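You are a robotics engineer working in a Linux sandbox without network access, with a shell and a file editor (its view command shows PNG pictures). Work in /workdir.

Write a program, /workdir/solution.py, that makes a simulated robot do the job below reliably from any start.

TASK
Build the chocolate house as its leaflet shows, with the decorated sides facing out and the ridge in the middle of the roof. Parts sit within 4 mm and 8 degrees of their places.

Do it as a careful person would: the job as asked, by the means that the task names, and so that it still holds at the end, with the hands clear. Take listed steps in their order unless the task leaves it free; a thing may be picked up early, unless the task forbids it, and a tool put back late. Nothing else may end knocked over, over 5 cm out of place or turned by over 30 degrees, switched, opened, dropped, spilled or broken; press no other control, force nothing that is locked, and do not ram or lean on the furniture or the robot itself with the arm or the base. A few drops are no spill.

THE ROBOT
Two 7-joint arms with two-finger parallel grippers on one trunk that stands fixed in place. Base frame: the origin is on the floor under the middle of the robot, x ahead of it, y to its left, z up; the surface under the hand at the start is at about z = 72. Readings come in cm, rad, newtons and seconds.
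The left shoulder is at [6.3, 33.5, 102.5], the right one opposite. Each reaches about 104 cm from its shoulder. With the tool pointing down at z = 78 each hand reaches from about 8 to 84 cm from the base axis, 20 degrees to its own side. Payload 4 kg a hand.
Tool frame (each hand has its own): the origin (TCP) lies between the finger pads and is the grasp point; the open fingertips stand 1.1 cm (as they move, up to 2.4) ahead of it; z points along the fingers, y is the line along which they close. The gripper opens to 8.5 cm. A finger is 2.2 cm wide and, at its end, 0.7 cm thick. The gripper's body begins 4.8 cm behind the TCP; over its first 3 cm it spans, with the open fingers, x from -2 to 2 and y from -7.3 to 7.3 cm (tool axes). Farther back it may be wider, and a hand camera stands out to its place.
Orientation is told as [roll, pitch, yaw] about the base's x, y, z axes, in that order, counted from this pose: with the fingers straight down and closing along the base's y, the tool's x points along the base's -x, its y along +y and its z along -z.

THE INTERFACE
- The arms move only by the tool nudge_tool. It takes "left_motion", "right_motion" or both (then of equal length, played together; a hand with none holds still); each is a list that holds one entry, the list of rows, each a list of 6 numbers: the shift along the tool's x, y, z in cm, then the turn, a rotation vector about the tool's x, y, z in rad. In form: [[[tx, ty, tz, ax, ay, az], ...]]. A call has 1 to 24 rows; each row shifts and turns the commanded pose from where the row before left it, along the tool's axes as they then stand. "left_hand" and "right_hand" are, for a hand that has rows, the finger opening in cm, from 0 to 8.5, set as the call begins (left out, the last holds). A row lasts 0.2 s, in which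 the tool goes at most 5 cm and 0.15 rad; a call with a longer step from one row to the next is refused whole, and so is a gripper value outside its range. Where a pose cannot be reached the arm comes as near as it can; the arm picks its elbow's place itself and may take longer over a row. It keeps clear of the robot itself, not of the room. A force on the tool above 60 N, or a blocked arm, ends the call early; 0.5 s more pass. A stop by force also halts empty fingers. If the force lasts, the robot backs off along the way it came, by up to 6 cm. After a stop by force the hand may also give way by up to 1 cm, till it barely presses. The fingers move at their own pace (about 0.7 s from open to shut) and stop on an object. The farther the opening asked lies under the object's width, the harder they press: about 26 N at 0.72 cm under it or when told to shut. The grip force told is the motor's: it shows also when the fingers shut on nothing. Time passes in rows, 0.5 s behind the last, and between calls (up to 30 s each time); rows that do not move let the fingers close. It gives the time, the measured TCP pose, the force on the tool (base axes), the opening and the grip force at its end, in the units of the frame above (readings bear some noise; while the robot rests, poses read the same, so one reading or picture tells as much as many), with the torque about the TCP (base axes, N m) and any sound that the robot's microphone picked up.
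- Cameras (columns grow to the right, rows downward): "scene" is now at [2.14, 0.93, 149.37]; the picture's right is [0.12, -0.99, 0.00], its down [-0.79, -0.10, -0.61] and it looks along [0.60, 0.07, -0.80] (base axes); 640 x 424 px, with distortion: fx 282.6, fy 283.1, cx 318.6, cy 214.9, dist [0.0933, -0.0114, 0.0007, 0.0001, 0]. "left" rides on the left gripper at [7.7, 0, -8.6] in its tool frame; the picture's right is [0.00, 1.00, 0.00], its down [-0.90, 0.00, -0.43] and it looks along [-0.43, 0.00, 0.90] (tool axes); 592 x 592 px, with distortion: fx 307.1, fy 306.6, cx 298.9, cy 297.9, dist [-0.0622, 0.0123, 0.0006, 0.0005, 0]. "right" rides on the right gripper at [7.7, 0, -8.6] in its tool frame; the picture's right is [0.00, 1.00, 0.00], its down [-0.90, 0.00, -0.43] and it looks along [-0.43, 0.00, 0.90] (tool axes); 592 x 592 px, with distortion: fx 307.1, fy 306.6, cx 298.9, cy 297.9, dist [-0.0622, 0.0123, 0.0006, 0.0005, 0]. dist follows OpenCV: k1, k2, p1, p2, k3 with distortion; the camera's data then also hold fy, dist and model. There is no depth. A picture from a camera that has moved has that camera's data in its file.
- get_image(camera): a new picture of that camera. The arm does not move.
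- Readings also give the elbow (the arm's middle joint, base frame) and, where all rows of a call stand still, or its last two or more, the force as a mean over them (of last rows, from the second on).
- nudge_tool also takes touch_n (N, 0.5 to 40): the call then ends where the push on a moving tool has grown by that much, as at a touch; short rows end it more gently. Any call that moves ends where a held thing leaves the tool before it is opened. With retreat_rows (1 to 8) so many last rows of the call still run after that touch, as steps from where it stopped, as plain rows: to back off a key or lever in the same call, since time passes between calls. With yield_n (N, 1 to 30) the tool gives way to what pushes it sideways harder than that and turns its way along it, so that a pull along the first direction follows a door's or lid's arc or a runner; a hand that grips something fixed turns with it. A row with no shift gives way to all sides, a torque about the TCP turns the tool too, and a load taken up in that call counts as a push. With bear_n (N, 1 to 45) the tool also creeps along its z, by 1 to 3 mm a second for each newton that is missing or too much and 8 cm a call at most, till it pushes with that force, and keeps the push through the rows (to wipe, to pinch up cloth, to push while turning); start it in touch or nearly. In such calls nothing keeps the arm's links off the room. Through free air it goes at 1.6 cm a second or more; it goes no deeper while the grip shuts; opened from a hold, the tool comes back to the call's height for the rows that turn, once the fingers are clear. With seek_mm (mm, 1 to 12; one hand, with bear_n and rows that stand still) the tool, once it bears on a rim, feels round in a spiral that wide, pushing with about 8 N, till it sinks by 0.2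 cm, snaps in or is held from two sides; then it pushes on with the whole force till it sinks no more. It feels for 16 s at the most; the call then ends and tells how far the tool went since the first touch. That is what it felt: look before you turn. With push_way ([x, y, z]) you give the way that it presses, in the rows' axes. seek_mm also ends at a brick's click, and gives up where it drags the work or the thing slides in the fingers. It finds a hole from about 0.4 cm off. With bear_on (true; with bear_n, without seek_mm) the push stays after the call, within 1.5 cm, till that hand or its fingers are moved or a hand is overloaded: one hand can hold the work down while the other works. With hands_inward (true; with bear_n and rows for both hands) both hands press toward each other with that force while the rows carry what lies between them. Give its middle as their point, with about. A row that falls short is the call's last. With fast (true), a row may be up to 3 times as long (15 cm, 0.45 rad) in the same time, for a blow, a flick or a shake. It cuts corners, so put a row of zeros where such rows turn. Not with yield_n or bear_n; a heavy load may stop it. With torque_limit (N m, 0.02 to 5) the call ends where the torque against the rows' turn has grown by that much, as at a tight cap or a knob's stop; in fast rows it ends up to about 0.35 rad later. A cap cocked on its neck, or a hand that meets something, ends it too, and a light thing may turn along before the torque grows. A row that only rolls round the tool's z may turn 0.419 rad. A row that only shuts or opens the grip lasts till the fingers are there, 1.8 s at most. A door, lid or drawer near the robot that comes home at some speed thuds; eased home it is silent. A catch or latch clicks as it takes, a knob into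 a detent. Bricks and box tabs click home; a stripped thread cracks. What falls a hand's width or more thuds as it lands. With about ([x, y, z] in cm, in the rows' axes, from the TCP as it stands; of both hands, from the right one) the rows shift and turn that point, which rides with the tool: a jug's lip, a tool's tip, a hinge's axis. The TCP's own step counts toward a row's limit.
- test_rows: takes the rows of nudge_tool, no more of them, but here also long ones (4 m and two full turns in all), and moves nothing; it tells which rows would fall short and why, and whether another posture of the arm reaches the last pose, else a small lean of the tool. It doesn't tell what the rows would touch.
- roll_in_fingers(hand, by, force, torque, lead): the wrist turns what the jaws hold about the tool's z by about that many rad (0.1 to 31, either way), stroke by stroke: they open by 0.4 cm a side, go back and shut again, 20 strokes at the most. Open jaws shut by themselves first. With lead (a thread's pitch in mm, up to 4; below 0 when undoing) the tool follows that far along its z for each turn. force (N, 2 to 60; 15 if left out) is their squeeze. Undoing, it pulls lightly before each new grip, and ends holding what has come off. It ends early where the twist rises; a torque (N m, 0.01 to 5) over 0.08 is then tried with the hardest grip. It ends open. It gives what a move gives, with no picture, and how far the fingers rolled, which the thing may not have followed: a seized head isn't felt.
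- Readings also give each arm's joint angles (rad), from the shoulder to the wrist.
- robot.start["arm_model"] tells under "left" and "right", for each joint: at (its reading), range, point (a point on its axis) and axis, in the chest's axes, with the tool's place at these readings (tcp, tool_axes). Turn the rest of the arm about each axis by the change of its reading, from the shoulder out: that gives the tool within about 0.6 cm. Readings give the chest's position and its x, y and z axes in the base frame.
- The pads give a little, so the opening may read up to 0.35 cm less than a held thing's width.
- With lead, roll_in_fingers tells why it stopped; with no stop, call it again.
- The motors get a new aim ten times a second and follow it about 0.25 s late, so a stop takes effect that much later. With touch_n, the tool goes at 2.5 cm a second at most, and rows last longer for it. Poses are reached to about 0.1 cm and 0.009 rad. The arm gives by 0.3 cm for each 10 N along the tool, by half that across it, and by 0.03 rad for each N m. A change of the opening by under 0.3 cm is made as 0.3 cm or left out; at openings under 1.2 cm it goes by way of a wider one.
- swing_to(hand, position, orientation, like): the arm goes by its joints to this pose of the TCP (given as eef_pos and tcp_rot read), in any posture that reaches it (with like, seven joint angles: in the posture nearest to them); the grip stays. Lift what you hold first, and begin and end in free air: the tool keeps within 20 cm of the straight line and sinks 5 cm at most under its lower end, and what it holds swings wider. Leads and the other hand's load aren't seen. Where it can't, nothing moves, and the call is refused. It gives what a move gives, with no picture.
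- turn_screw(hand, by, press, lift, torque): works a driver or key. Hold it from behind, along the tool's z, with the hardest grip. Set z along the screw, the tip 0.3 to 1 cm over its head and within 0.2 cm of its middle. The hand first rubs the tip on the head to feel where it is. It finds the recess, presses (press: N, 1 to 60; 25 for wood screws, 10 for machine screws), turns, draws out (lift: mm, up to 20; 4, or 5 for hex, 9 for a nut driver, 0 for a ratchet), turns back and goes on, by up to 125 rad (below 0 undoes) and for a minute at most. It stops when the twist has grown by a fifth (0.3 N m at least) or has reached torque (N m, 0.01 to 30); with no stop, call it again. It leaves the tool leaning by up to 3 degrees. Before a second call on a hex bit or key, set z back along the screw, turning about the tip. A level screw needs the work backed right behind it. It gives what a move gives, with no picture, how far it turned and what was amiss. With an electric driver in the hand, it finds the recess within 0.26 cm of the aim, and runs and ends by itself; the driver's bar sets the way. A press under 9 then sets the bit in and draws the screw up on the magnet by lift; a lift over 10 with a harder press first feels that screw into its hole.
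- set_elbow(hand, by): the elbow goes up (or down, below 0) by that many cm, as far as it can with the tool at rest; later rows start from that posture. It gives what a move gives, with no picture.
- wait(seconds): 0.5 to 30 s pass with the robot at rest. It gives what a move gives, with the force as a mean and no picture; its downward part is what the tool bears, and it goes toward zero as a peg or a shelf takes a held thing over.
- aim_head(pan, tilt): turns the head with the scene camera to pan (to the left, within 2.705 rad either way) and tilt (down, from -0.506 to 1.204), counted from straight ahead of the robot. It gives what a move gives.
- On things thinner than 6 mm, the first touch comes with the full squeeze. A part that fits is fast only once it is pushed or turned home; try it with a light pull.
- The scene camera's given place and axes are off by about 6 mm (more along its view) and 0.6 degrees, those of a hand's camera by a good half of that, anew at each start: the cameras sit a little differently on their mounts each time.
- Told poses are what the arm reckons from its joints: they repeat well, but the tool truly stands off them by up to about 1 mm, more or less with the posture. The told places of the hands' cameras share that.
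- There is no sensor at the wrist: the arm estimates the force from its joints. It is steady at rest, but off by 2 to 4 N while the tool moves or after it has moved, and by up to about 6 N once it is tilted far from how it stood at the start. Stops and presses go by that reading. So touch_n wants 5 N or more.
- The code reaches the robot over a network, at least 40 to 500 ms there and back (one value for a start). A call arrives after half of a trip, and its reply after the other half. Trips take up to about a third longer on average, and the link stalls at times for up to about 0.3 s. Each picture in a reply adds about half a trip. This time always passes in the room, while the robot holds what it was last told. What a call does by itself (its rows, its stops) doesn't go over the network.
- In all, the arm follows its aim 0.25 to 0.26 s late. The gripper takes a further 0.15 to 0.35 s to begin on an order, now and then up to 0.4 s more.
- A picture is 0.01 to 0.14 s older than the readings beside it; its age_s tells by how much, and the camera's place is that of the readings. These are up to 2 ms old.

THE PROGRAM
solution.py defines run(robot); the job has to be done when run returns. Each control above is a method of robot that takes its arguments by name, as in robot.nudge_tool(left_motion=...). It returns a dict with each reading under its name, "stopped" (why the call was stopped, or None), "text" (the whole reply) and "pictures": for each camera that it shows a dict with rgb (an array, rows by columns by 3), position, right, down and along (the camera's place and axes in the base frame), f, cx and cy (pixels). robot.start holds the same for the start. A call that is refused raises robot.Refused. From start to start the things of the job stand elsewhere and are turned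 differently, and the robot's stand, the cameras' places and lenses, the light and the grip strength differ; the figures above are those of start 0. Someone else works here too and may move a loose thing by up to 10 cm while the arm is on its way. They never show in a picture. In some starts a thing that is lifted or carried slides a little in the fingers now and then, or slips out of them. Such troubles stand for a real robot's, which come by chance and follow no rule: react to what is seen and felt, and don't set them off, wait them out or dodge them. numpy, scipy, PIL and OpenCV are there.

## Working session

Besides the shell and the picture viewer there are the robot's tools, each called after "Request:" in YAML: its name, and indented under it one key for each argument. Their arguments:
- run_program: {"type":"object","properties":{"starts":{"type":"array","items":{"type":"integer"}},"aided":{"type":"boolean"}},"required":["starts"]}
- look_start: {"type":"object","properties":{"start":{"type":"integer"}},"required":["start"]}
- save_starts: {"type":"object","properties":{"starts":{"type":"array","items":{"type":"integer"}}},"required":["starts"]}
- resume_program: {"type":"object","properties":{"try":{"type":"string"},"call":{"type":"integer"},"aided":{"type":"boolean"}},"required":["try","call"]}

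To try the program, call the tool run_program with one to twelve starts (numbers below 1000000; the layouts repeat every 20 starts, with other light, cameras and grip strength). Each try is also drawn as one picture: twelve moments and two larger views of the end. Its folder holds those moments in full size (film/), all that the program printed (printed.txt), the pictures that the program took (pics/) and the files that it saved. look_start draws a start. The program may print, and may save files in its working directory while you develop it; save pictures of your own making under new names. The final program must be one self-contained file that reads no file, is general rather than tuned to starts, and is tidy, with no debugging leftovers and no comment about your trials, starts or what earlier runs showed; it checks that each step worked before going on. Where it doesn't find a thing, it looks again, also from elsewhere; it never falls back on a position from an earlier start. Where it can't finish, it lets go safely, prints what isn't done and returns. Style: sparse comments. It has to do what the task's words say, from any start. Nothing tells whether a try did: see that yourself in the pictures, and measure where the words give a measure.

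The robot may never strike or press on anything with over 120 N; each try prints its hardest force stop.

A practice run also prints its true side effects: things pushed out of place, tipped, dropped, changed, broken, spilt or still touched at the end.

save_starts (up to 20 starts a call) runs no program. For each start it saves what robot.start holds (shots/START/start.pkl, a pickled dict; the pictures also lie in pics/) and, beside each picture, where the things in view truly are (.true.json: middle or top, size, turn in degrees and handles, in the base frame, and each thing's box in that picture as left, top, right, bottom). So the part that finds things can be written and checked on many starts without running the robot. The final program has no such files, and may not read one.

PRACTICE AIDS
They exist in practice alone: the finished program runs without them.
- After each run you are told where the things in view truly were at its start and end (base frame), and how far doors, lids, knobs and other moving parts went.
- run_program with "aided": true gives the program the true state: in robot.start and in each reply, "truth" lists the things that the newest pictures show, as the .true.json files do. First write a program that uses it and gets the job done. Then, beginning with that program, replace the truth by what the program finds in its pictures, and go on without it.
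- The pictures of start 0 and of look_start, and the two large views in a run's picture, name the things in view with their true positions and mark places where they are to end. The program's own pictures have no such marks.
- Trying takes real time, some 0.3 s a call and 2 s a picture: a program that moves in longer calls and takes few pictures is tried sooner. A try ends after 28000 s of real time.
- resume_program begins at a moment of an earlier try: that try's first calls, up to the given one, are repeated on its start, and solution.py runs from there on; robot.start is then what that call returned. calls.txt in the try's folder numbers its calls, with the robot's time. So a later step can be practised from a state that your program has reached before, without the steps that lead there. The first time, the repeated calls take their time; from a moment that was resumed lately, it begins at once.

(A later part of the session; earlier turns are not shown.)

View /workdir/v/a1.png

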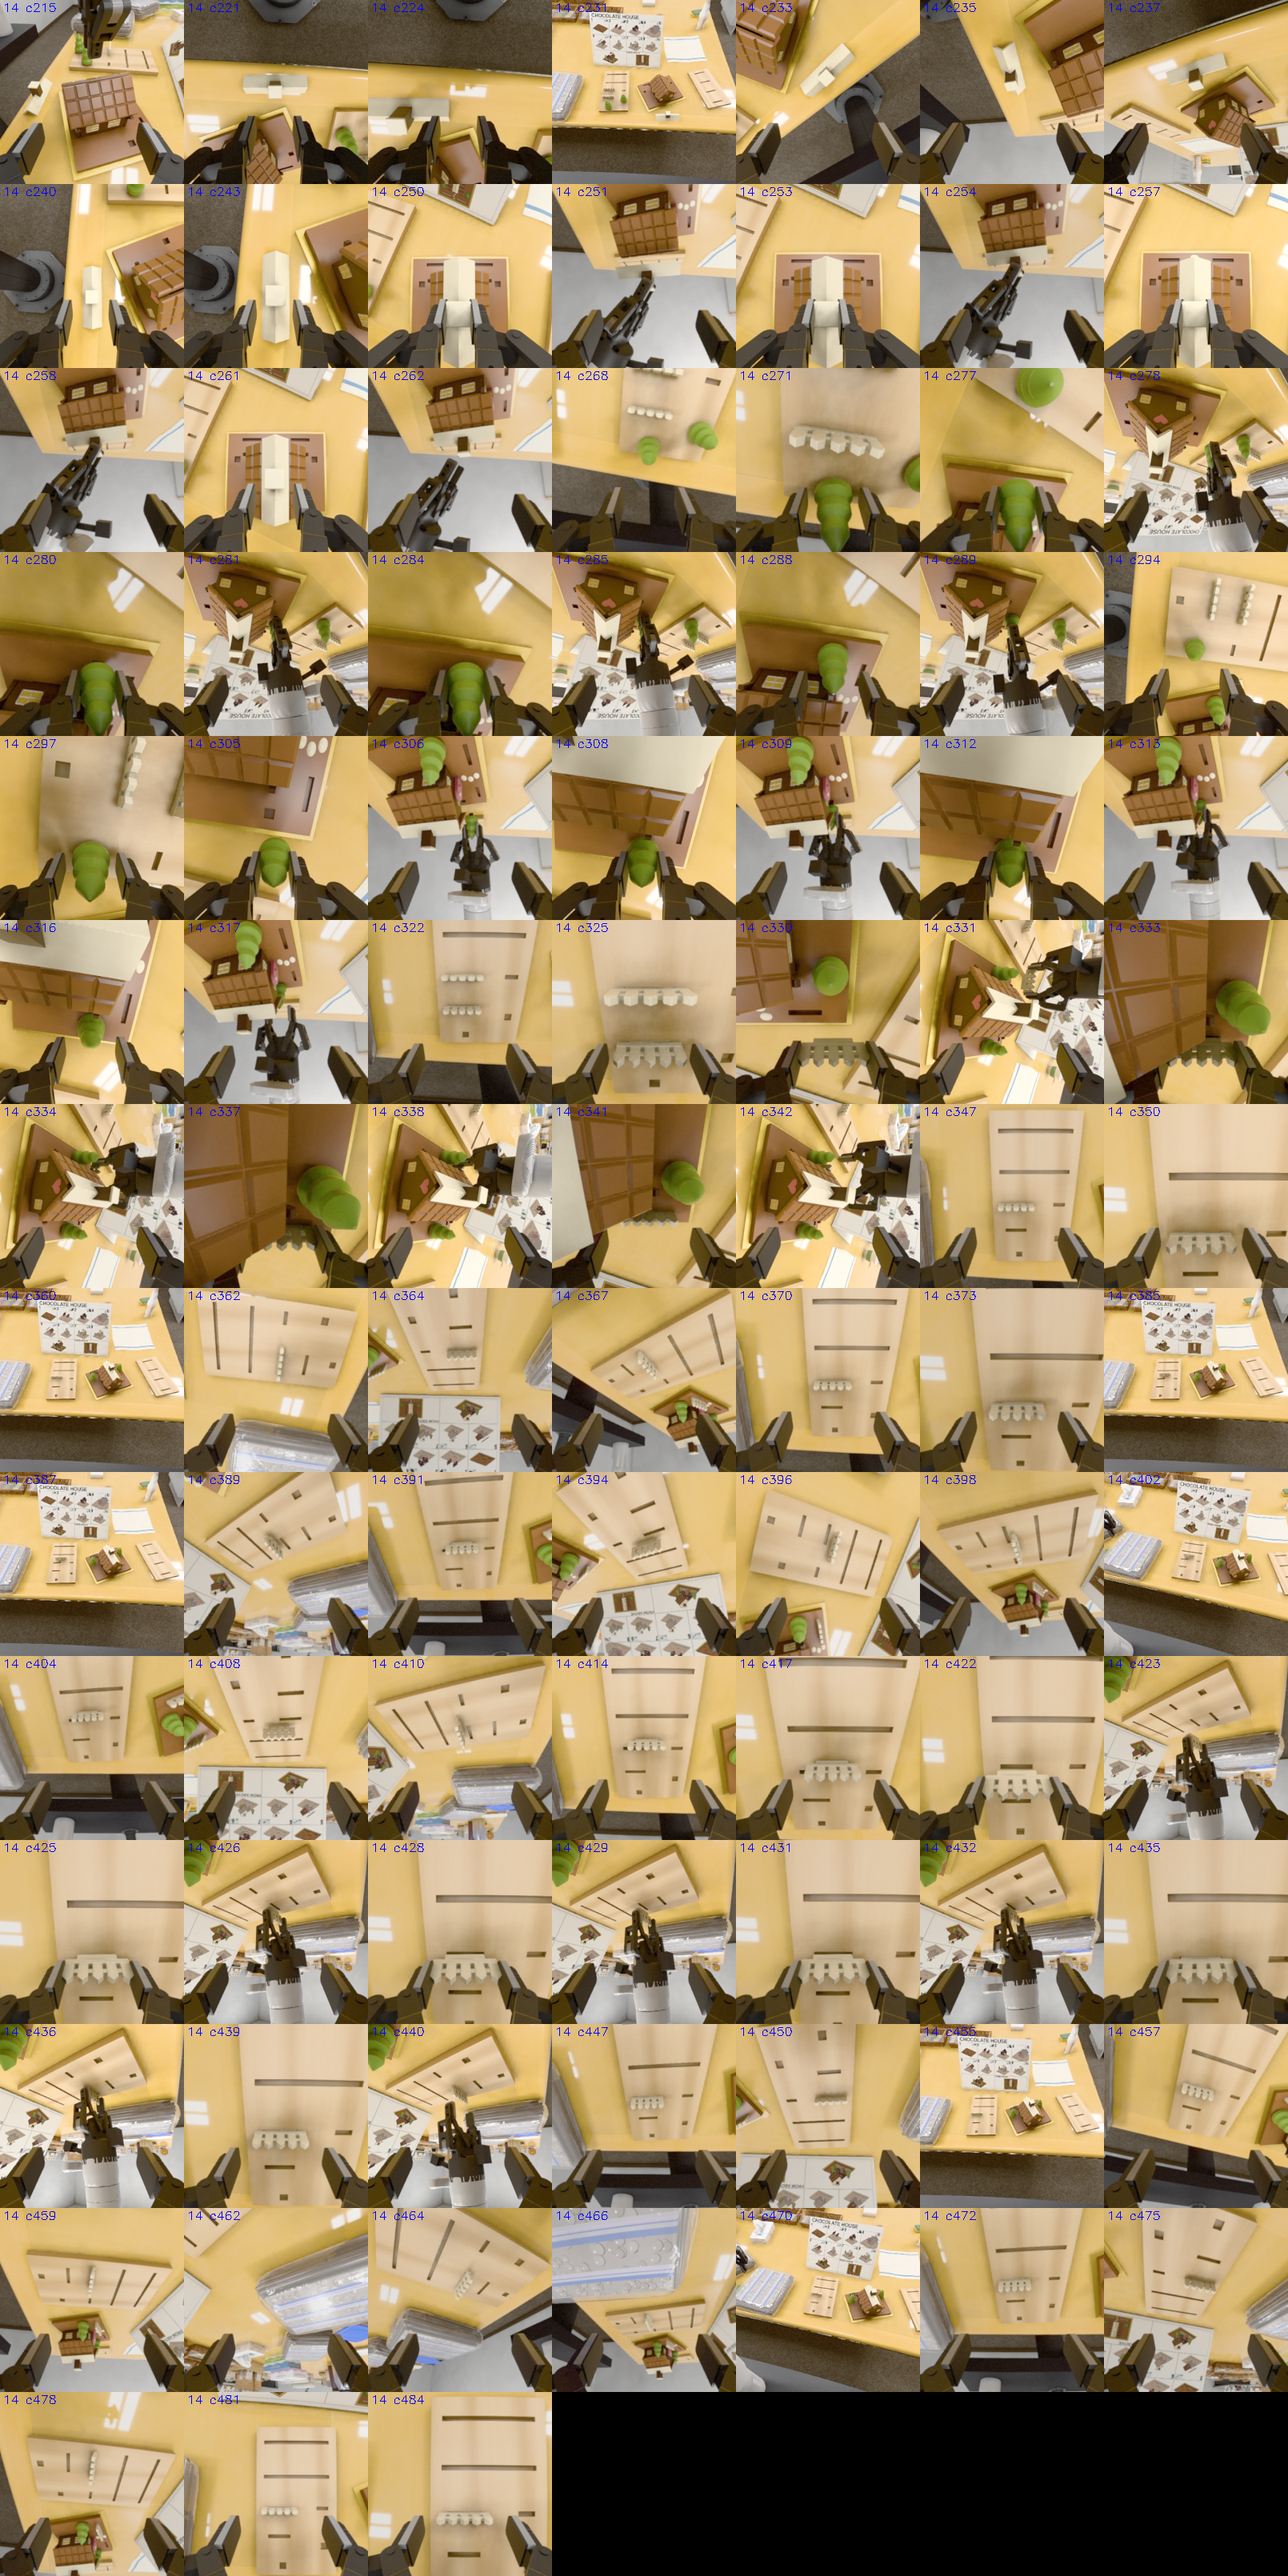

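View /workdir/v/a2.png

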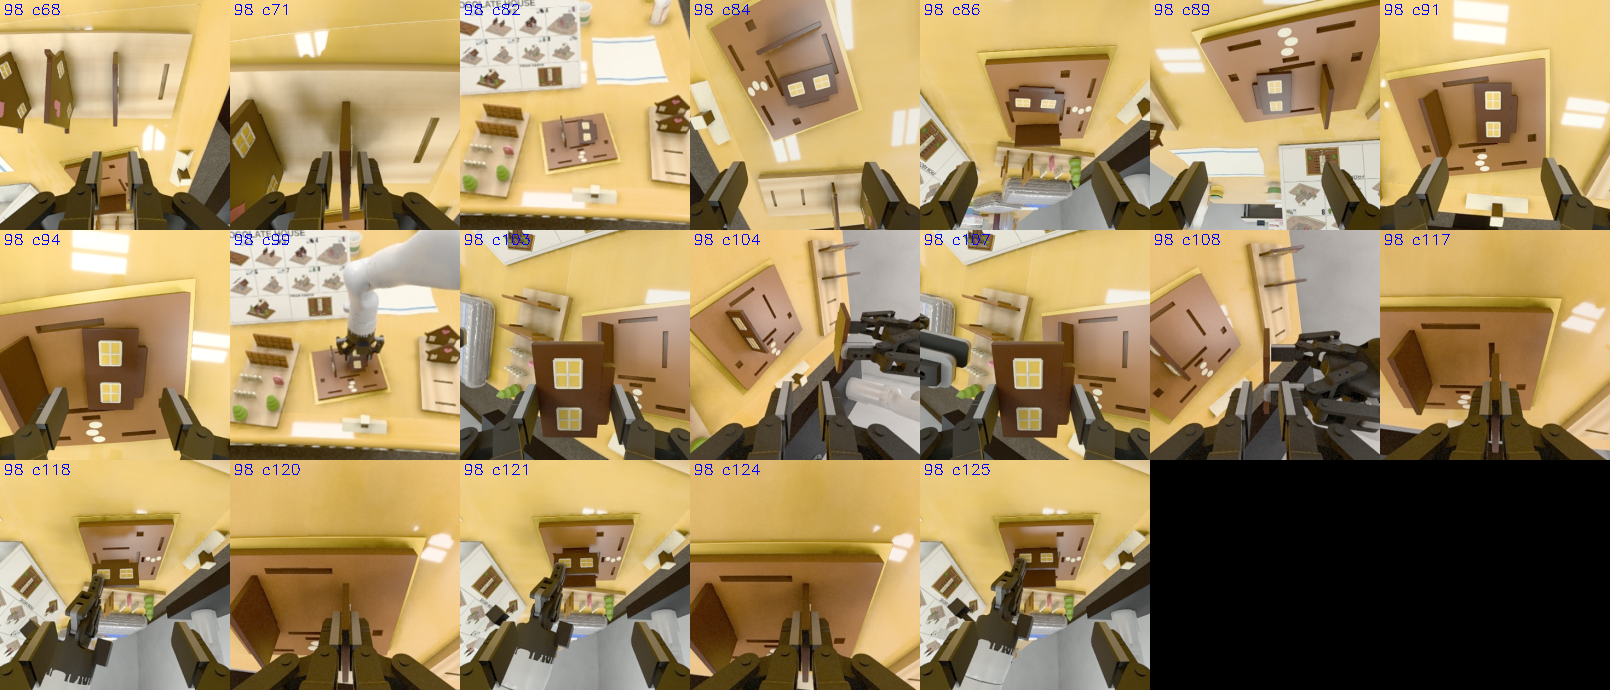

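Request:
run_program:
  starts: [604,625,646,667,688,709,730,751,773,799]

```text
start 604: the program ran to its end; ended at 810 s after 370 calls; force stops 0; side effects: none; picture: runs/024_start604/film.png
truly, at the start (base frame, cm): chocolate house base middle [61.6, 3.1, 72.8], turned 4.0 degrees; chocolate gable middle [77.3, -16.8, 78.0], turned -90.0 degrees; chocolate gable middle [70.3, -16.7, 78.0], turned -90.0 degrees; chocolate wall middle [63.3, -16.7, 75.6], turned -90.0 degrees; chocolate wall middle [56.3, -16.6, 75.6], turned -90.0 degrees; chocolate door middle [51.9, 19.7, 75.3], turned -92.0 degrees; chocolate tree middle [44.7, 19.5, 76.4], turned -92.0 degrees; chocolate tree middle [41.3, 27.3, 76.4], turned -92.0 degrees; chocolate fence middle [52.1, 27.7, 74.7], turned -92.0 degrees; chocolate fence middle [46.9, 27.8, 74.7], turned -92.0 degrees; chocolate roof slab middle [64.6, 24.1, 76.2], turned -92.0 degrees; chocolate roof slab middle [58.1, 24.3, 76.2], turned -92.0 degrees; chocolate ridge middle [42.5, 8.5, 74.2], turned -36.0 degrees; roof holder middle [53.4, 24.5, 72.8], turned -92.0 degrees; wide stock bag middle [52.0, 61.0, 76.0], turned 86.0 degrees; chocolate house leaflet middle [86.5, 25.7, 85.3], turned -85.0 degrees
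truly, at the end (base frame, cm): chocolate house base middle [61.6, 3.0, 72.8], turned 4.0 degrees; chocolate gable middle [61.2, 9.7, 78.0], turned -176.0 degrees; chocolate gable middle [61.8, 0.3, 78.0], turned 4.0 degrees; chocolate wall middle [65.7, 5.3, 75.6], turned 94.0 degrees; chocolate wall middle [57.3, 4.7, 75.6], turned -86.0 degrees; chocolate tree middle [70.0, 1.0, 76.4], turned 94.0 degrees; chocolate tree middle [53.6, -0.1, 76.4], turned 94.0 degrees; chocolate fence middle [67.3, -3.5, 74.7], turned 4.0 degrees; chocolate fence middle [56.9, -4.2, 74.7], turned -176.0 degrees; chocolate roof slab middle [58.9, 4.8, 80.7], turned -86.0 degrees; chocolate roof slab middle [64.1, 5.1, 80.7], turned 94.0 degrees; chocolate ridge middle [61.5, 4.9, 84.8], turned -176.0 degrees; wide stock bag middle [52.0, 61.0, 76.0], turned 86.0 degrees; roof holder middle [53.4, 24.4, 72.8], turned -91.0 degrees

start 625: the program ran to its end; ended at 791 s after 415 calls; force stops 0; side effects: none; picture: runs/024_start625/film.png
truly, at the start (base frame, cm): chocolate house base middle [58.9, 0.8, 72.8], turned -87.0 degrees; chocolate gable middle [66.2, -20.6, 78.0], turned -83.0 degrees; chocolate gable middle [59.2, -21.4, 78.0], turned -83.0 degrees; chocolate wall middle [52.3, -22.3, 75.6], turned -83.0 degrees; chocolate wall middle [45.3, -23.1, 75.6], turned -83.0 degrees; chocolate door middle [56.3, 23.1, 75.3], turned -70.0 degrees; chocolate tree middle [49.8, 20.3, 76.4], turned -70.0 degrees; chocolate tree middle [43.7, 26.3, 76.4], turned -70.0 degrees; chocolate fence middle [53.6, 30.6, 74.7], turned -70.0 degrees; chocolate fence middle [48.7, 28.9, 74.7], turned -70.0 degrees; chocolate roof slab middle [66.6, 32.0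, 76.2], turned -70.0 degrees; chocolate roof slab middle [60.5, 29.7, 76.2], turned -70.0 degrees; chocolate ridge middle [43.7, 5.5, 74.2], turned 15.0 degrees; roof holder middle [56.0, 28.1, 72.8], turned -70.0 degrees; wall holder middle [55.8, -21.9, 72.8], turned -83.0 degrees; chocolate house leaflet middle [83.8, 25.9, 85.3], turned -88.0 degrees
truly, at the end (base frame, cm): chocolate house base middle [58.9, 0.8, 72.8], turned -87.0 degrees; chocolate gable middle [65.6, 1.2, 78.0], turned 93.0 degrees; chocolate gable middle [56.2, 0.7, 78.0], turned -87.0 degrees; chocolate wall middle [61.1, -3.2, 75.6], turned 3.0 degrees; chocolate door middle [55.1, 0.6, 75.3], turned -87.0 degrees; chocolate tree middle [56.8, -7.5, 76.4], turned 3.0 degrees; chocolate tree middle [55.8, 8.9, 76.4], turned 3.0 degrees; chocolate fence middle [51.7, 5.6, 74.7], turned -87.0 degrees; chocolate fence middle [52.3, -4.8, 74.7], turned -87.0 degrees; chocolate roof slab middle [61.1, -1.6, 80.7], turned 3.0 degrees; chocolate roof slab middle [60.7, 3.5, 80.7], turned -177.0 degrees; chocolate ridge middle [60.9, 0.9, 84.8], turned -87.0 degrees; wide stock bag middle [52.0, 61.0, 76.0], turned 86.0 degrees; roof holder middle [56.0, 28.1, 72.8], turned -70.0 degrees

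start 646: the program ran to its end; ended at 840 s after 375 calls; force stops 0; side effects: none; picture: runs/024_start646/film.png
truly, at the start (base frame, cm): chocolate house base middle [57.4, 2.6, 72.8], turned -100.0 degrees; chocolate gable middle [65.9, -22.3, 78.0], turned -90.0 degrees; chocolate gable middle [58.9, -22.3, 78.0], turned -90.0 degrees; chocolate wall middle [51.9, -22.2, 75.6], turned -90.0 degrees; chocolate wall middle [44.9, -22.2, 75.6], turned -90.0 degrees; chocolate door middle [48.0, 21.3, 75.3], turned -89.0 degrees; chocolate tree middle [40.9, 20.8, 76.4], turned -89.0 degrees; chocolate tree middle [37.1, 28.4, 76.4], turned -89.0 degrees; chocolate fence middle [47.8, 29.3, 74.7], turned -89.0 degrees; chocolate fence middle [42.6, 29.2, 74.7], turned -89.0 degrees; chocolate roof slab middle [60.6, 26.4, 76.2], turned -89.0 degrees; chocolate roof slab middle [54.1, 26.2, 76.2], turned -89.0 degrees; chocolate ridge middle [39.8, -1.2, 74.2], turned 176.0 degrees; wall holder middle [55.4, -22.3, 72.8], turned -90.0 degrees; roof holder middle [49.3, 26.1, 72.8], turned -89.0 degrees; chocolate house leaflet middle [81.1, 26.8, 85.3], turned -93.0 degrees
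truly, at the end (base frame, cm): chocolate house base middle [57.4, 2.6, 72.8], turned -100.0 degrees; chocolate gable middle [63.9, 1.4, 78.0], turned 80.0 degrees; chocolate gable middle [54.7, 3.1, 78.0], turned -100.0 degrees; chocolate wall middle [58.6, -1.9, 75.6], turned -10.0 degrees; chocolate door middle [53.6, 3.2, 75.3], turned -100.0 degrees; chocolate tree middle [53.3, -5.0, 76.4], turned -101.0 degrees; chocolate tree middle [56.3, 11.1, 76.4], turned -10.0 degrees; chocolate fence middle [49.6, -1.3, 74.7], turned 80.0 degrees; chocolate fence middle [51.5, 8.9, 74.7], turned 79.0 degrees; chocolate roof slab middle [58.9, -0.3, 80.7], turned -10.0 degrees; chocolate roof slab middle [59.8, 4.8, 80.7], turned 170.0 degrees; chocolate ridge middle [59.2, 2.2, 84.8], turned 80.0 degrees; wide stock bag middle [47.0, 61.0, 76.0], turned 86.0 degrees; roof holder middle [49.3, 26.1, 72.8], turned -89.0 degrees; green tea sachet middle [45.6, 76.9, 72.3], turned 111.0 degrees; wall holder middle [55.4, -22.3, 72.8], turned -90.0 degrees

start 667: the program ran to its end; ended at 1299 s after 677 calls; force stops 0; side effects: none; picture: runs/024_start667/film.png
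truly, at the start (base frame, cm): chocolate house base middle [50.7, -5.8, 72.8], turned -93.0 degrees; chocolate gable middle [60.2, -37.5, 78.0], turned -109.0 degrees; chocolate gable middle [53.5, -35.3, 78.0], turned -109.0 degrees; chocolate wall middle [46.9, -33.1, 75.6], turned -109.0 degrees; chocolate wall middle [40.2, -30.9, 75.6], turned -109.0 degrees; chocolate door middle [46.1, 13.1, 75.3], turned -84.0 degrees; chocolate tree middle [39.1, 12.0, 76.4], turned -84.0 degrees; chocolate tree middle [34.7, 19.3, 76.4], turned -84.0 degrees; chocolate fence middle [45.3, 21.1, 74.7], turned -84.0 degrees; chocolate fence middle [40.2, 20.6, 74.7], turned -84.0 degrees; chocolate roof slab middle [58.2, 19.2, 76.2], turned -84.0 degrees; chocolate roof slab middle [51.8, 18.5, 76.2], turned -84.0 degrees; chocolate ridge middle [33.4, -14.0, 74.2], turned -16.0 degrees; roof holder middle [47.0, 18.1, 72.8], turned -84.0 degrees; wall holder middle [50.2, -34.2, 72.8], turned -109.0 degrees; chocolate house leaflet middle [78.5, 16.8, 85.3], turned -96.0 degrees
truly, at the end (base frame, cm): chocolate house base middle [50.6, -5.7, 72.8], turned -93.0 degrees; chocolate gable middle [48.0, -5.6, 78.0], turned -93.0 degrees; chocolate wall middle [52.4, -10.0, 75.6], turned -3.0 degrees; chocolate door middle [46.8, -5.5, 75.3], turned -93.0 degrees; chocolate tree middle [47.6, -13.8, 76.4], turned 87.0 degrees; chocolate tree middle [48.5, 2.6, 76.4], turned -3.0 degrees; chocolate fence middle [44.0, -0.2, 74.7], turned 87.0 degrees; chocolate fence middle [43.4, -10.6, 74.7], turned -93.0 degrees; chocolate roof slab middle [52.6, -8.4, 80.7], turned -3.0 degrees; chocolate roof slab middle [52.8, -3.3, 80.7], turned 177.0 degrees; chocolate ridge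 middle [52.7, -5.9, 84.8], turned 87.0 degrees; wide stock bag middle [42.0, 51.0, 76.0], turned 86.0 degrees; wall holder middle [50.2, -34.2, 72.8], turned -109.0 degrees; green tea sachet middle [40.6, 66.9, 72.3], turned 111.0 degrees; tub lid middle [37.1, 75.5, 77.4], turned 127.0 degrees; food tub middle [37.1, 75.5, 74.6], turned 127.0 degrees

start 688: the program ran to its end; ended at 1048 s after 327 calls; force stops 0; side effects: none; picture: runs/024_start688/film.png
truly, at the start (base frame, cm): chocolate house base middle [58.2, -4.4, 72.8], turned -90.0 degrees; chocolate gable middle [68.3, -30.6, 78.0], turned -99.0 degrees; chocolate gable middle [61.4, -29.5, 78.0], turned -99.0 degrees; chocolate wall middle [54.5, -28.5, 75.6], turned -99.0 degrees; chocolate wall middle [47.5, -27.5, 75.6], turned -99.0 degrees; chocolate door middle [52.7, 20.4, 75.3], turned -84.0 degrees; chocolate tree middle [45.7, 19.3, 76.4], turned -84.0 degrees; chocolate tree middle [41.2, 26.6, 76.4], turned -84.0 degrees; chocolate fence middle [51.9, 28.4, 74.7], turned -84.0 degrees; chocolate fence middle [46.7, 27.8, 74.7], turned -84.0 degrees; chocolate roof slab middle [64.8, 26.5, 76.2], turned -84.0 degrees; chocolate roof slab middle [58.3, 25.8, 76.2], turned -84.0 degrees; chocolate ridge middle [40.9, 8.3, 74.2], turned -168.0 degrees; roof holder middle [53.6, 25.3, 72.8], turned -84.0 degrees; wall holder middle [57.9, -29.0, 72.8], turned -99.0 degrees; chocolate house leaflet middle [84.9, 25.4, 85.3], turned -93.0 degrees
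truly, at the end (base frame, cm): chocolate house base middle [58.3, -4.4, 72.8], turned -90.0 degrees; chocolate gable middle [64.9, -4.3, 78.0], turned 90.0 degrees; chocolate gable middle [55.5, -4.4, 78.0], turned -89.0 degrees; chocolate wall middle [60.3, -8.5, 75.6], turned 0.0 degrees; chocolate wall middle [60.2, -0.2, 75.6], turned -179.0 degrees; chocolate door middle [54.4, -4.4, 75.4], turned -90.0 degrees; chocolate tree middle [45.7, 19.3, 76.4], turned -84.0 degrees; chocolate tree middle [41.2, 26.6, 76.4], turned -84.0 degrees; chocolate fence middle [51.9, 28.4, 74.7], turned -84.0 degrees; chocolate fence middle [46.7, 27.8, 74.7], turned -84.0 degrees; chocolate roof slab middle [69.5, 27.4, 73.1], turned -85.0 degrees; chocolate roof slab middle [58.3, 25.8, 76.2], turned -84.0 degrees; chocolate ridge middle [40.9, 8.3, 74.2], turned -168.0 degrees; wide stock bag middle [52.0, 56.0, 76.0], turned 86.0 degrees; green tea sachet middle [50.6, 71.9, 72.3], turned 111.0 degrees; roof holder middle [53.6, 25.3, 72.8], turned -84.0 degrees
Not finished: there is no grip for the roof slab. Not in place: roof slab, roof slab, ridge, tree, tree, fence, fence.

start 709: the program ran to its end; ended at 909 s after 375 calls; force stops 0; side effects: none; picture: runs/024_start709/film.png
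truly, at the start (base frame, cm): chocolate house base middle [46.1, 6.9, 72.8], turned 86.0 degrees; chocolate gable middle [52.3, -14.2, 78.0], turned -62.0 degrees; chocolate gable middle [46.1, -17.5, 78.0], turned -62.0 degrees; chocolate wall middle [39.9, -20.8, 75.6], turned -62.0 degrees; chocolate wall middle [33.7, -24.1, 75.6], turned -62.0 degrees; chocolate door middle [40.6, 27.6, 75.3], turned -85.0 degrees; chocolate tree middle [33.6, 26.6, 76.4], turned -85.0 degrees; chocolate tree middle [29.2, 33.9, 76.4], turned -85.0 degrees; chocolate fence middle [39.9, 35.6, 74.7], turned -85.0 degrees; chocolate fence middle [34.7, 35.1, 74.7], turned -85.0 degrees; chocolate roof slab middle [52.8, 33.6, 76.2], turned -85.0 degrees; chocolate roof slab middle [46.3, 33.0, 76.2], turned -85.0 degrees; chocolate ridge middle [27.8, 6.4, 74.2], turned -31.0 degrees; chocolate house leaflet middle [71.7, 30.0, 85.3], turned -83.0 degrees; roof holder middle [41.6, 32.5, 72.8], turned -85.0 degrees; wall holder middle [43.0, -19.1, 72.8], turned -62.0 degrees
truly, at the end (base frame, cm): chocolate house base middle [46.1, 6.9, 72.8], turned 86.0 degrees; chocolate gable middle [39.4, 7.3, 78.0], turned -94.0 degrees; chocolate gable middle [48.8, 6.7, 78.0], turned 86.0 degrees; chocolate wall middle [43.8, 2.8, 75.6], turned -4.0 degrees; chocolate tree middle [48.2, -1.5, 76.4], turned 176.0 degrees; chocolate tree middle [49.2, 14.9, 76.4], turned -4.0 degrees; chocolate fence middle [52.7, 1.2, 74.7], turned -94.0 degrees; chocolate fence middle [53.3, 11.6, 74.7], turned -94.0 degrees; chocolate roof slab middle [43.9, 4.4, 80.7], turned -4.0 degrees; chocolate roof slab middle [44.2, 9.6, 80.7], turned 176.0 degrees; chocolate ridge middle [44.2,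 7.0, 84.8], turned 86.0 degrees; wide stock bag middle [37.0, 66.0, 76.0], turned 86.0 degrees; roof holder middle [41.6, 32.5, 72.8], turned -85.0 degrees; wall holder middle [43.0, -19.1, 72.8], turned -62.0 degrees

start 730: the program ran to its end; ended at 828 s after 391 calls; force stops 0; side effects: none; picture: runs/024_start730/film.png
truly, at the start (base frame, cm): chocolate house base middle [58.9, 9.2, 72.8], turned -105.0 degrees; chocolate gable middle [63.9, -15.0, 78.0], turned -96.0 degrees; chocolate gable middle [57.0, -14.2, 78.0], turned -96.0 degrees; chocolate wall middle [50.0, -13.5, 75.6], turned -96.0 degrees; chocolate wall middle [43.0, -12.7, 75.6], turned -96.0 degrees; chocolate door middle [54.7, 27.5, 75.3], turned -89.0 degrees; chocolate tree middle [47.6, 27.0, 76.4], turned -89.0 degrees; chocolate tree middle [43.7, 34.6, 76.4], turned -89.0 degrees; chocolate fence middle [54.5, 35.5, 74.7], turned -89.0 degrees; chocolate fence middle [49.3, 35.4, 74.7], turned -89.0 degrees; chocolate roof slab middle [67.2, 32.6, 76.2], turned -89.0 degrees; chocolate roof slab middle [60.7, 32.5, 76.2], turned -89.0 degrees; chocolate ridge middle [41.6, 14.5, 74.2], turned -16.0 degrees; wall holder middle [53.5, -13.9, 72.8], turned -96.0 degrees; roof holder middle [56.0, 32.4, 72.8], turned -89.0 degrees; wide stock bag middle [52.0, 66.0, 76.0], turned 86.0 degrees
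truly, at the end (base frame, cm): chocolate house base middle [58.8, 9.2, 72.8], turned -105.0 degrees; chocolate gable middle [56.2, 9.9, 78.0], turned -105.0 degrees; chocolate gable middle [65.3, 7.5, 78.0], turned 75.0 degrees; chocolate wall middle [59.7, 4.6, 75.6], turned -15.0 degrees; chocolate door middle [55.1, 10.2, 75.3], turned -105.0 degrees; chocolate tree middle [54.2, 2.0, 76.4], turned -15.0 degrees; chocolate tree middle [58.4, 17.8, 76.4], turned -15.0 degrees; chocolate fence middle [53.5, 16.1, 74.7], turned -105.0 degrees; chocolate fence middle [50.8, 6.0, 74.7], turned -105.0 degrees; chocolate roof slab middle [60.1, 6.2, 80.7], turned -15.0 degrees; chocolate roof slab middle [61.4, 11.2, 80.7], turned 165.0 degrees; chocolate ridge middle [60.8, 8.7, 84.8], turned -105.0 degrees; wide stock bag middle [52.0, 66.0, 76.0], turned 86.0 degrees; roof holder middle [56.0, 32.4, 72.8], turned -89.0 degrees

start 751: the program ran to its end; ended at 770 s after 368 calls; force stops 0; side effects: none; picture: runs/024_start751/film.png
truly, at the start (base frame, cm): chocolate house base middle [46.9, 7.8, 72.8], turned -102.0 degrees; chocolate gable middle [51.8, -18.2, 78.0], turned -87.0 degrees; chocolate gable middle [44.8, -18.6, 78.0], turned -87.0 degrees; chocolate wall middle [37.8, -18.9, 75.6], turned -87.0 degrees; chocolate wall middle [30.8, -19.2, 75.6], turned -87.0 degrees; chocolate door middle [41.8, 28.6, 75.3], turned -85.0 degrees; chocolate tree middle [34.8, 27.6, 76.4], turned -85.0 degrees; chocolate tree middle [30.5, 35.0, 76.4], turned -85.0 degrees; chocolate fence middle [41.2, 36.6, 74.7], turned -85.0 degrees; chocolate fence middle [36.0, 36.1, 74.7], turned -85.0 degrees; chocolate roof slab middle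 [54.0, 34.4, 76.2], turned -85.0 degrees; chocolate roof slab middle [47.6, 33.9, 76.2], turned -85.0 degrees; chocolate ridge middle [27.0, 13.8, 74.2], turned -172.0 degrees; roof holder middle [42.8, 33.5, 72.8], turned -85.0 degrees; chocolate house leaflet middle [72.7, 31.2, 85.3], turned -81.0 degrees; wall holder middle [41.3, -18.7, 72.8], turned -87.0 degrees
truly, at the end (base frame, cm): chocolate house base middle [46.9, 7.8, 72.8], turned -102.0 degrees; chocolate gable middle [44.3, 8.3, 78.0], turned -103.0 degrees; chocolate gable middle [53.4, 6.3, 78.0], turned 77.0 degrees; chocolate wall middle [48.0, 3.2, 75.6], turned -12.0 degrees; chocolate door middle [43.1, 8.6, 75.3], turned -102.0 degrees; chocolate tree middle [42.6, 0.3, 76.4], turned 168.0 degrees; chocolate tree middle [46.1, 16.3, 76.4], turned -13.0 degrees; chocolate fence middle [39.1, 4.2, 74.7], turned 77.0 degrees; chocolate fence middle [41.3, 14.3, 74.7], turned 78.0 degrees; chocolate roof slab middle [49.4, 9.8, 80.7], turned 167.0 degrees; chocolate roof slab middle [48.3, 4.8, 80.7], turned -13.0 degrees; chocolate ridge middle [48.9, 7.3, 84.8], turned -103.0 degrees; wide stock bag middle [37.0, 66.0, 76.0], turned 86.0 degrees; roof holder middle [42.8, 33.5, 72.8], turned -85.0 degrees; wall holder middle [41.3, -18.7, 72.8], turned -87.0 degrees

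start 773: the program ran to its end; ended at 902 s after 386 calls; force stops 0; side effects: none; picture: runs/024_start773/film.png
truly, at the start (base frame, cm): chocolate house base middle [51.5, -3.1, 72.8], turned -89.0 degrees; chocolate gable middle [67.3, -34.9, 78.0], turned -107.0 degrees; chocolate gable middle [60.6, -32.9, 78.0], turned -107.0 degrees; chocolate wall middle [53.9, -30.9, 75.6], turned -107.0 degrees; chocolate wall middle [47.2, -28.9, 75.6], turned -107.0 degrees; chocolate door middle [49.2, 15.7, 75.3], turned -76.0 degrees; chocolate tree middle [42.4, 13.5, 76.4], turned -76.0 degrees; chocolate tree middle [36.9, 20.1, 76.4], turned -76.0 degrees; chocolate fence middle [47.2, 23.4, 74.7], turned -76.0 degrees; chocolate fence middle [42.2, 22.1, 74.7], turned -76.0 degrees; chocolate roof slab middle [60.3, 23.5, 76.2], turned -76.0 degrees; chocolate roof slab middle [54.0, 21.9, 76.2], turned -76.0 degrees; chocolate ridge middle [38.0, -0.4, 74.2], turned 176.0 degrees; wall holder middle [57.3, -31.9, 72.8], turned -107.0 degrees; roof holder middle [49.4, 20.7, 72.8], turned -76.0 degrees; chocolate house leaflet middle [77.1, 19.8, 85.3], turned -89.0 degrees
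truly, at the end (base frame, cm): chocolate house base middle [51.3, -3.1, 72.8], turned -89.0 degrees; chocolate gable middle [48.6, -3.1, 78.0], turned -89.0 degrees; chocolate wall middle [53.4, -7.2, 75.6], turned 1.0 degrees; chocolate door middle [47.5, -3.1, 75.3], turned -89.0 degrees; chocolate tree middle [48.9, -11.3, 76.4], turned -89.0 degrees; chocolate tree middle [48.6, 5.1, 76.4], turned 1.0 degrees; chocolate fence middle [44.3, 2.0, 74.7], turned 91.0 degrees; chocolate fence middle [44.5, -8.4, 74.7], turned -89.0 degrees; chocolate roof slab middle [53.4, -5.6, 80.7], turned 1.0 degrees; chocolate roof slab middle [53.4, -0.4, 80.7], turned -179.0 degrees; chocolate ridge middle [53.4, -3.0, 84.8], turned 91.0 degrees; wide stock bag middle [47.0, 51.0, 76.0], turned 86.0 degrees; green tea sachet middle [45.6, 66.9, 72.3], turned 111.0 degrees; tub lid middle [42.1, 75.5, 77.4], turned 127.0 degrees; wall holder middle [57.2, -31.9, 72.8], turned -107.0 degrees; food tub middle [42.1, 75.5, 74.6], turned 127.0 degrees

start 799: the program ran to its end; ended at 893 s after 401 calls; force stops 0; side effects: none; picture: runs/024_start799/film.png
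truly, at the start (base frame, cm): chocolate house base middle [48.2, -8.2, 72.8], turned -99.0 degrees; chocolate gable middle [64.1, -30.3, 78.0], turned -79.0 degrees; chocolate gable middle [57.2, -31.6, 78.0], turned -79.0 degrees; chocolate wall middle [50.3, -32.9, 75.6], turned -79.0 degrees; chocolate wall middle [43.5, -34.2, 75.6], turned -79.0 degrees; chocolate door middle [44.6, 16.2, 75.3], turned -95.0 degrees; chocolate tree middle [37.5, 16.4, 76.4], turned -95.0 degrees; chocolate tree middle [34.4, 24.3, 76.4], turned -95.0 degrees; chocolate fence middle [45.2, 24.1, 74.7], turned -95.0 degrees; chocolate fence middle [40.1, 24.6, 74.7], turned -95.0 degrees; chocolate roof slab middle [57.6, 19.9, 76.2], turned -95.0 degrees; chocolate roof slab middle [51.1, 20.4, 76.2], turned -95.0 degrees; chocolate ridge middle [32.2, -12.0, 74.2], turned -13.0 degrees; wall holder middle [53.8, -32.3, 72.8], turned -79.0 degrees; roof holder middle [46.4, 20.8, 72.8], turned -95.0 degrees; chocolate house leaflet middle [78.6, 13.4, 85.3], turned -81.0 degrees
truly, at the end (base frame, cm): chocolate house base middle [48.2, -8.2, 72.8], turned -99.0 degrees; chocolate gable middle [45.6, -7.7, 78.0], turned -99.0 degrees; chocolate gable middle [54.9, -9.2, 78.0], turned 81.0 degrees; chocolate wall middle [49.6, -12.7, 75.6], turned -9.0 degrees; chocolate door middle [44.4, -7.6, 75.3], turned -99.0 degrees; chocolate tree middle [44.4, -15.9, 76.4], turned -99.0 degrees; chocolate tree middle [46.9, 0.3, 76.4], turned -9.0 degrees; chocolate fence middle [42.2, -1.9, 74.7], turned 81.0 degrees; chocolate fence middle [40.6, -12.2, 74.7], turned 81.0 degrees; chocolate roof slab middle [50.6, -5.9, 80.7], turned 171.0 degrees; chocolate roof slab middle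 [49.8, -11.0, 80.7], turned -9.0 degrees; chocolate ridge middle [50.2, -8.5, 84.8], turned 81.0 degrees; wide stock bag middle [42.0, 51.0, 76.0], turned 86.0 degrees; green tea sachet middle [40.5, 66.9, 72.3], turned 111.0 degrees; tub lid middle [37.0, 75.5, 77.4], turned 127.0 degrees; wall holder middle [53.8, -32.2, 72.8], turned -79.0 degrees
```

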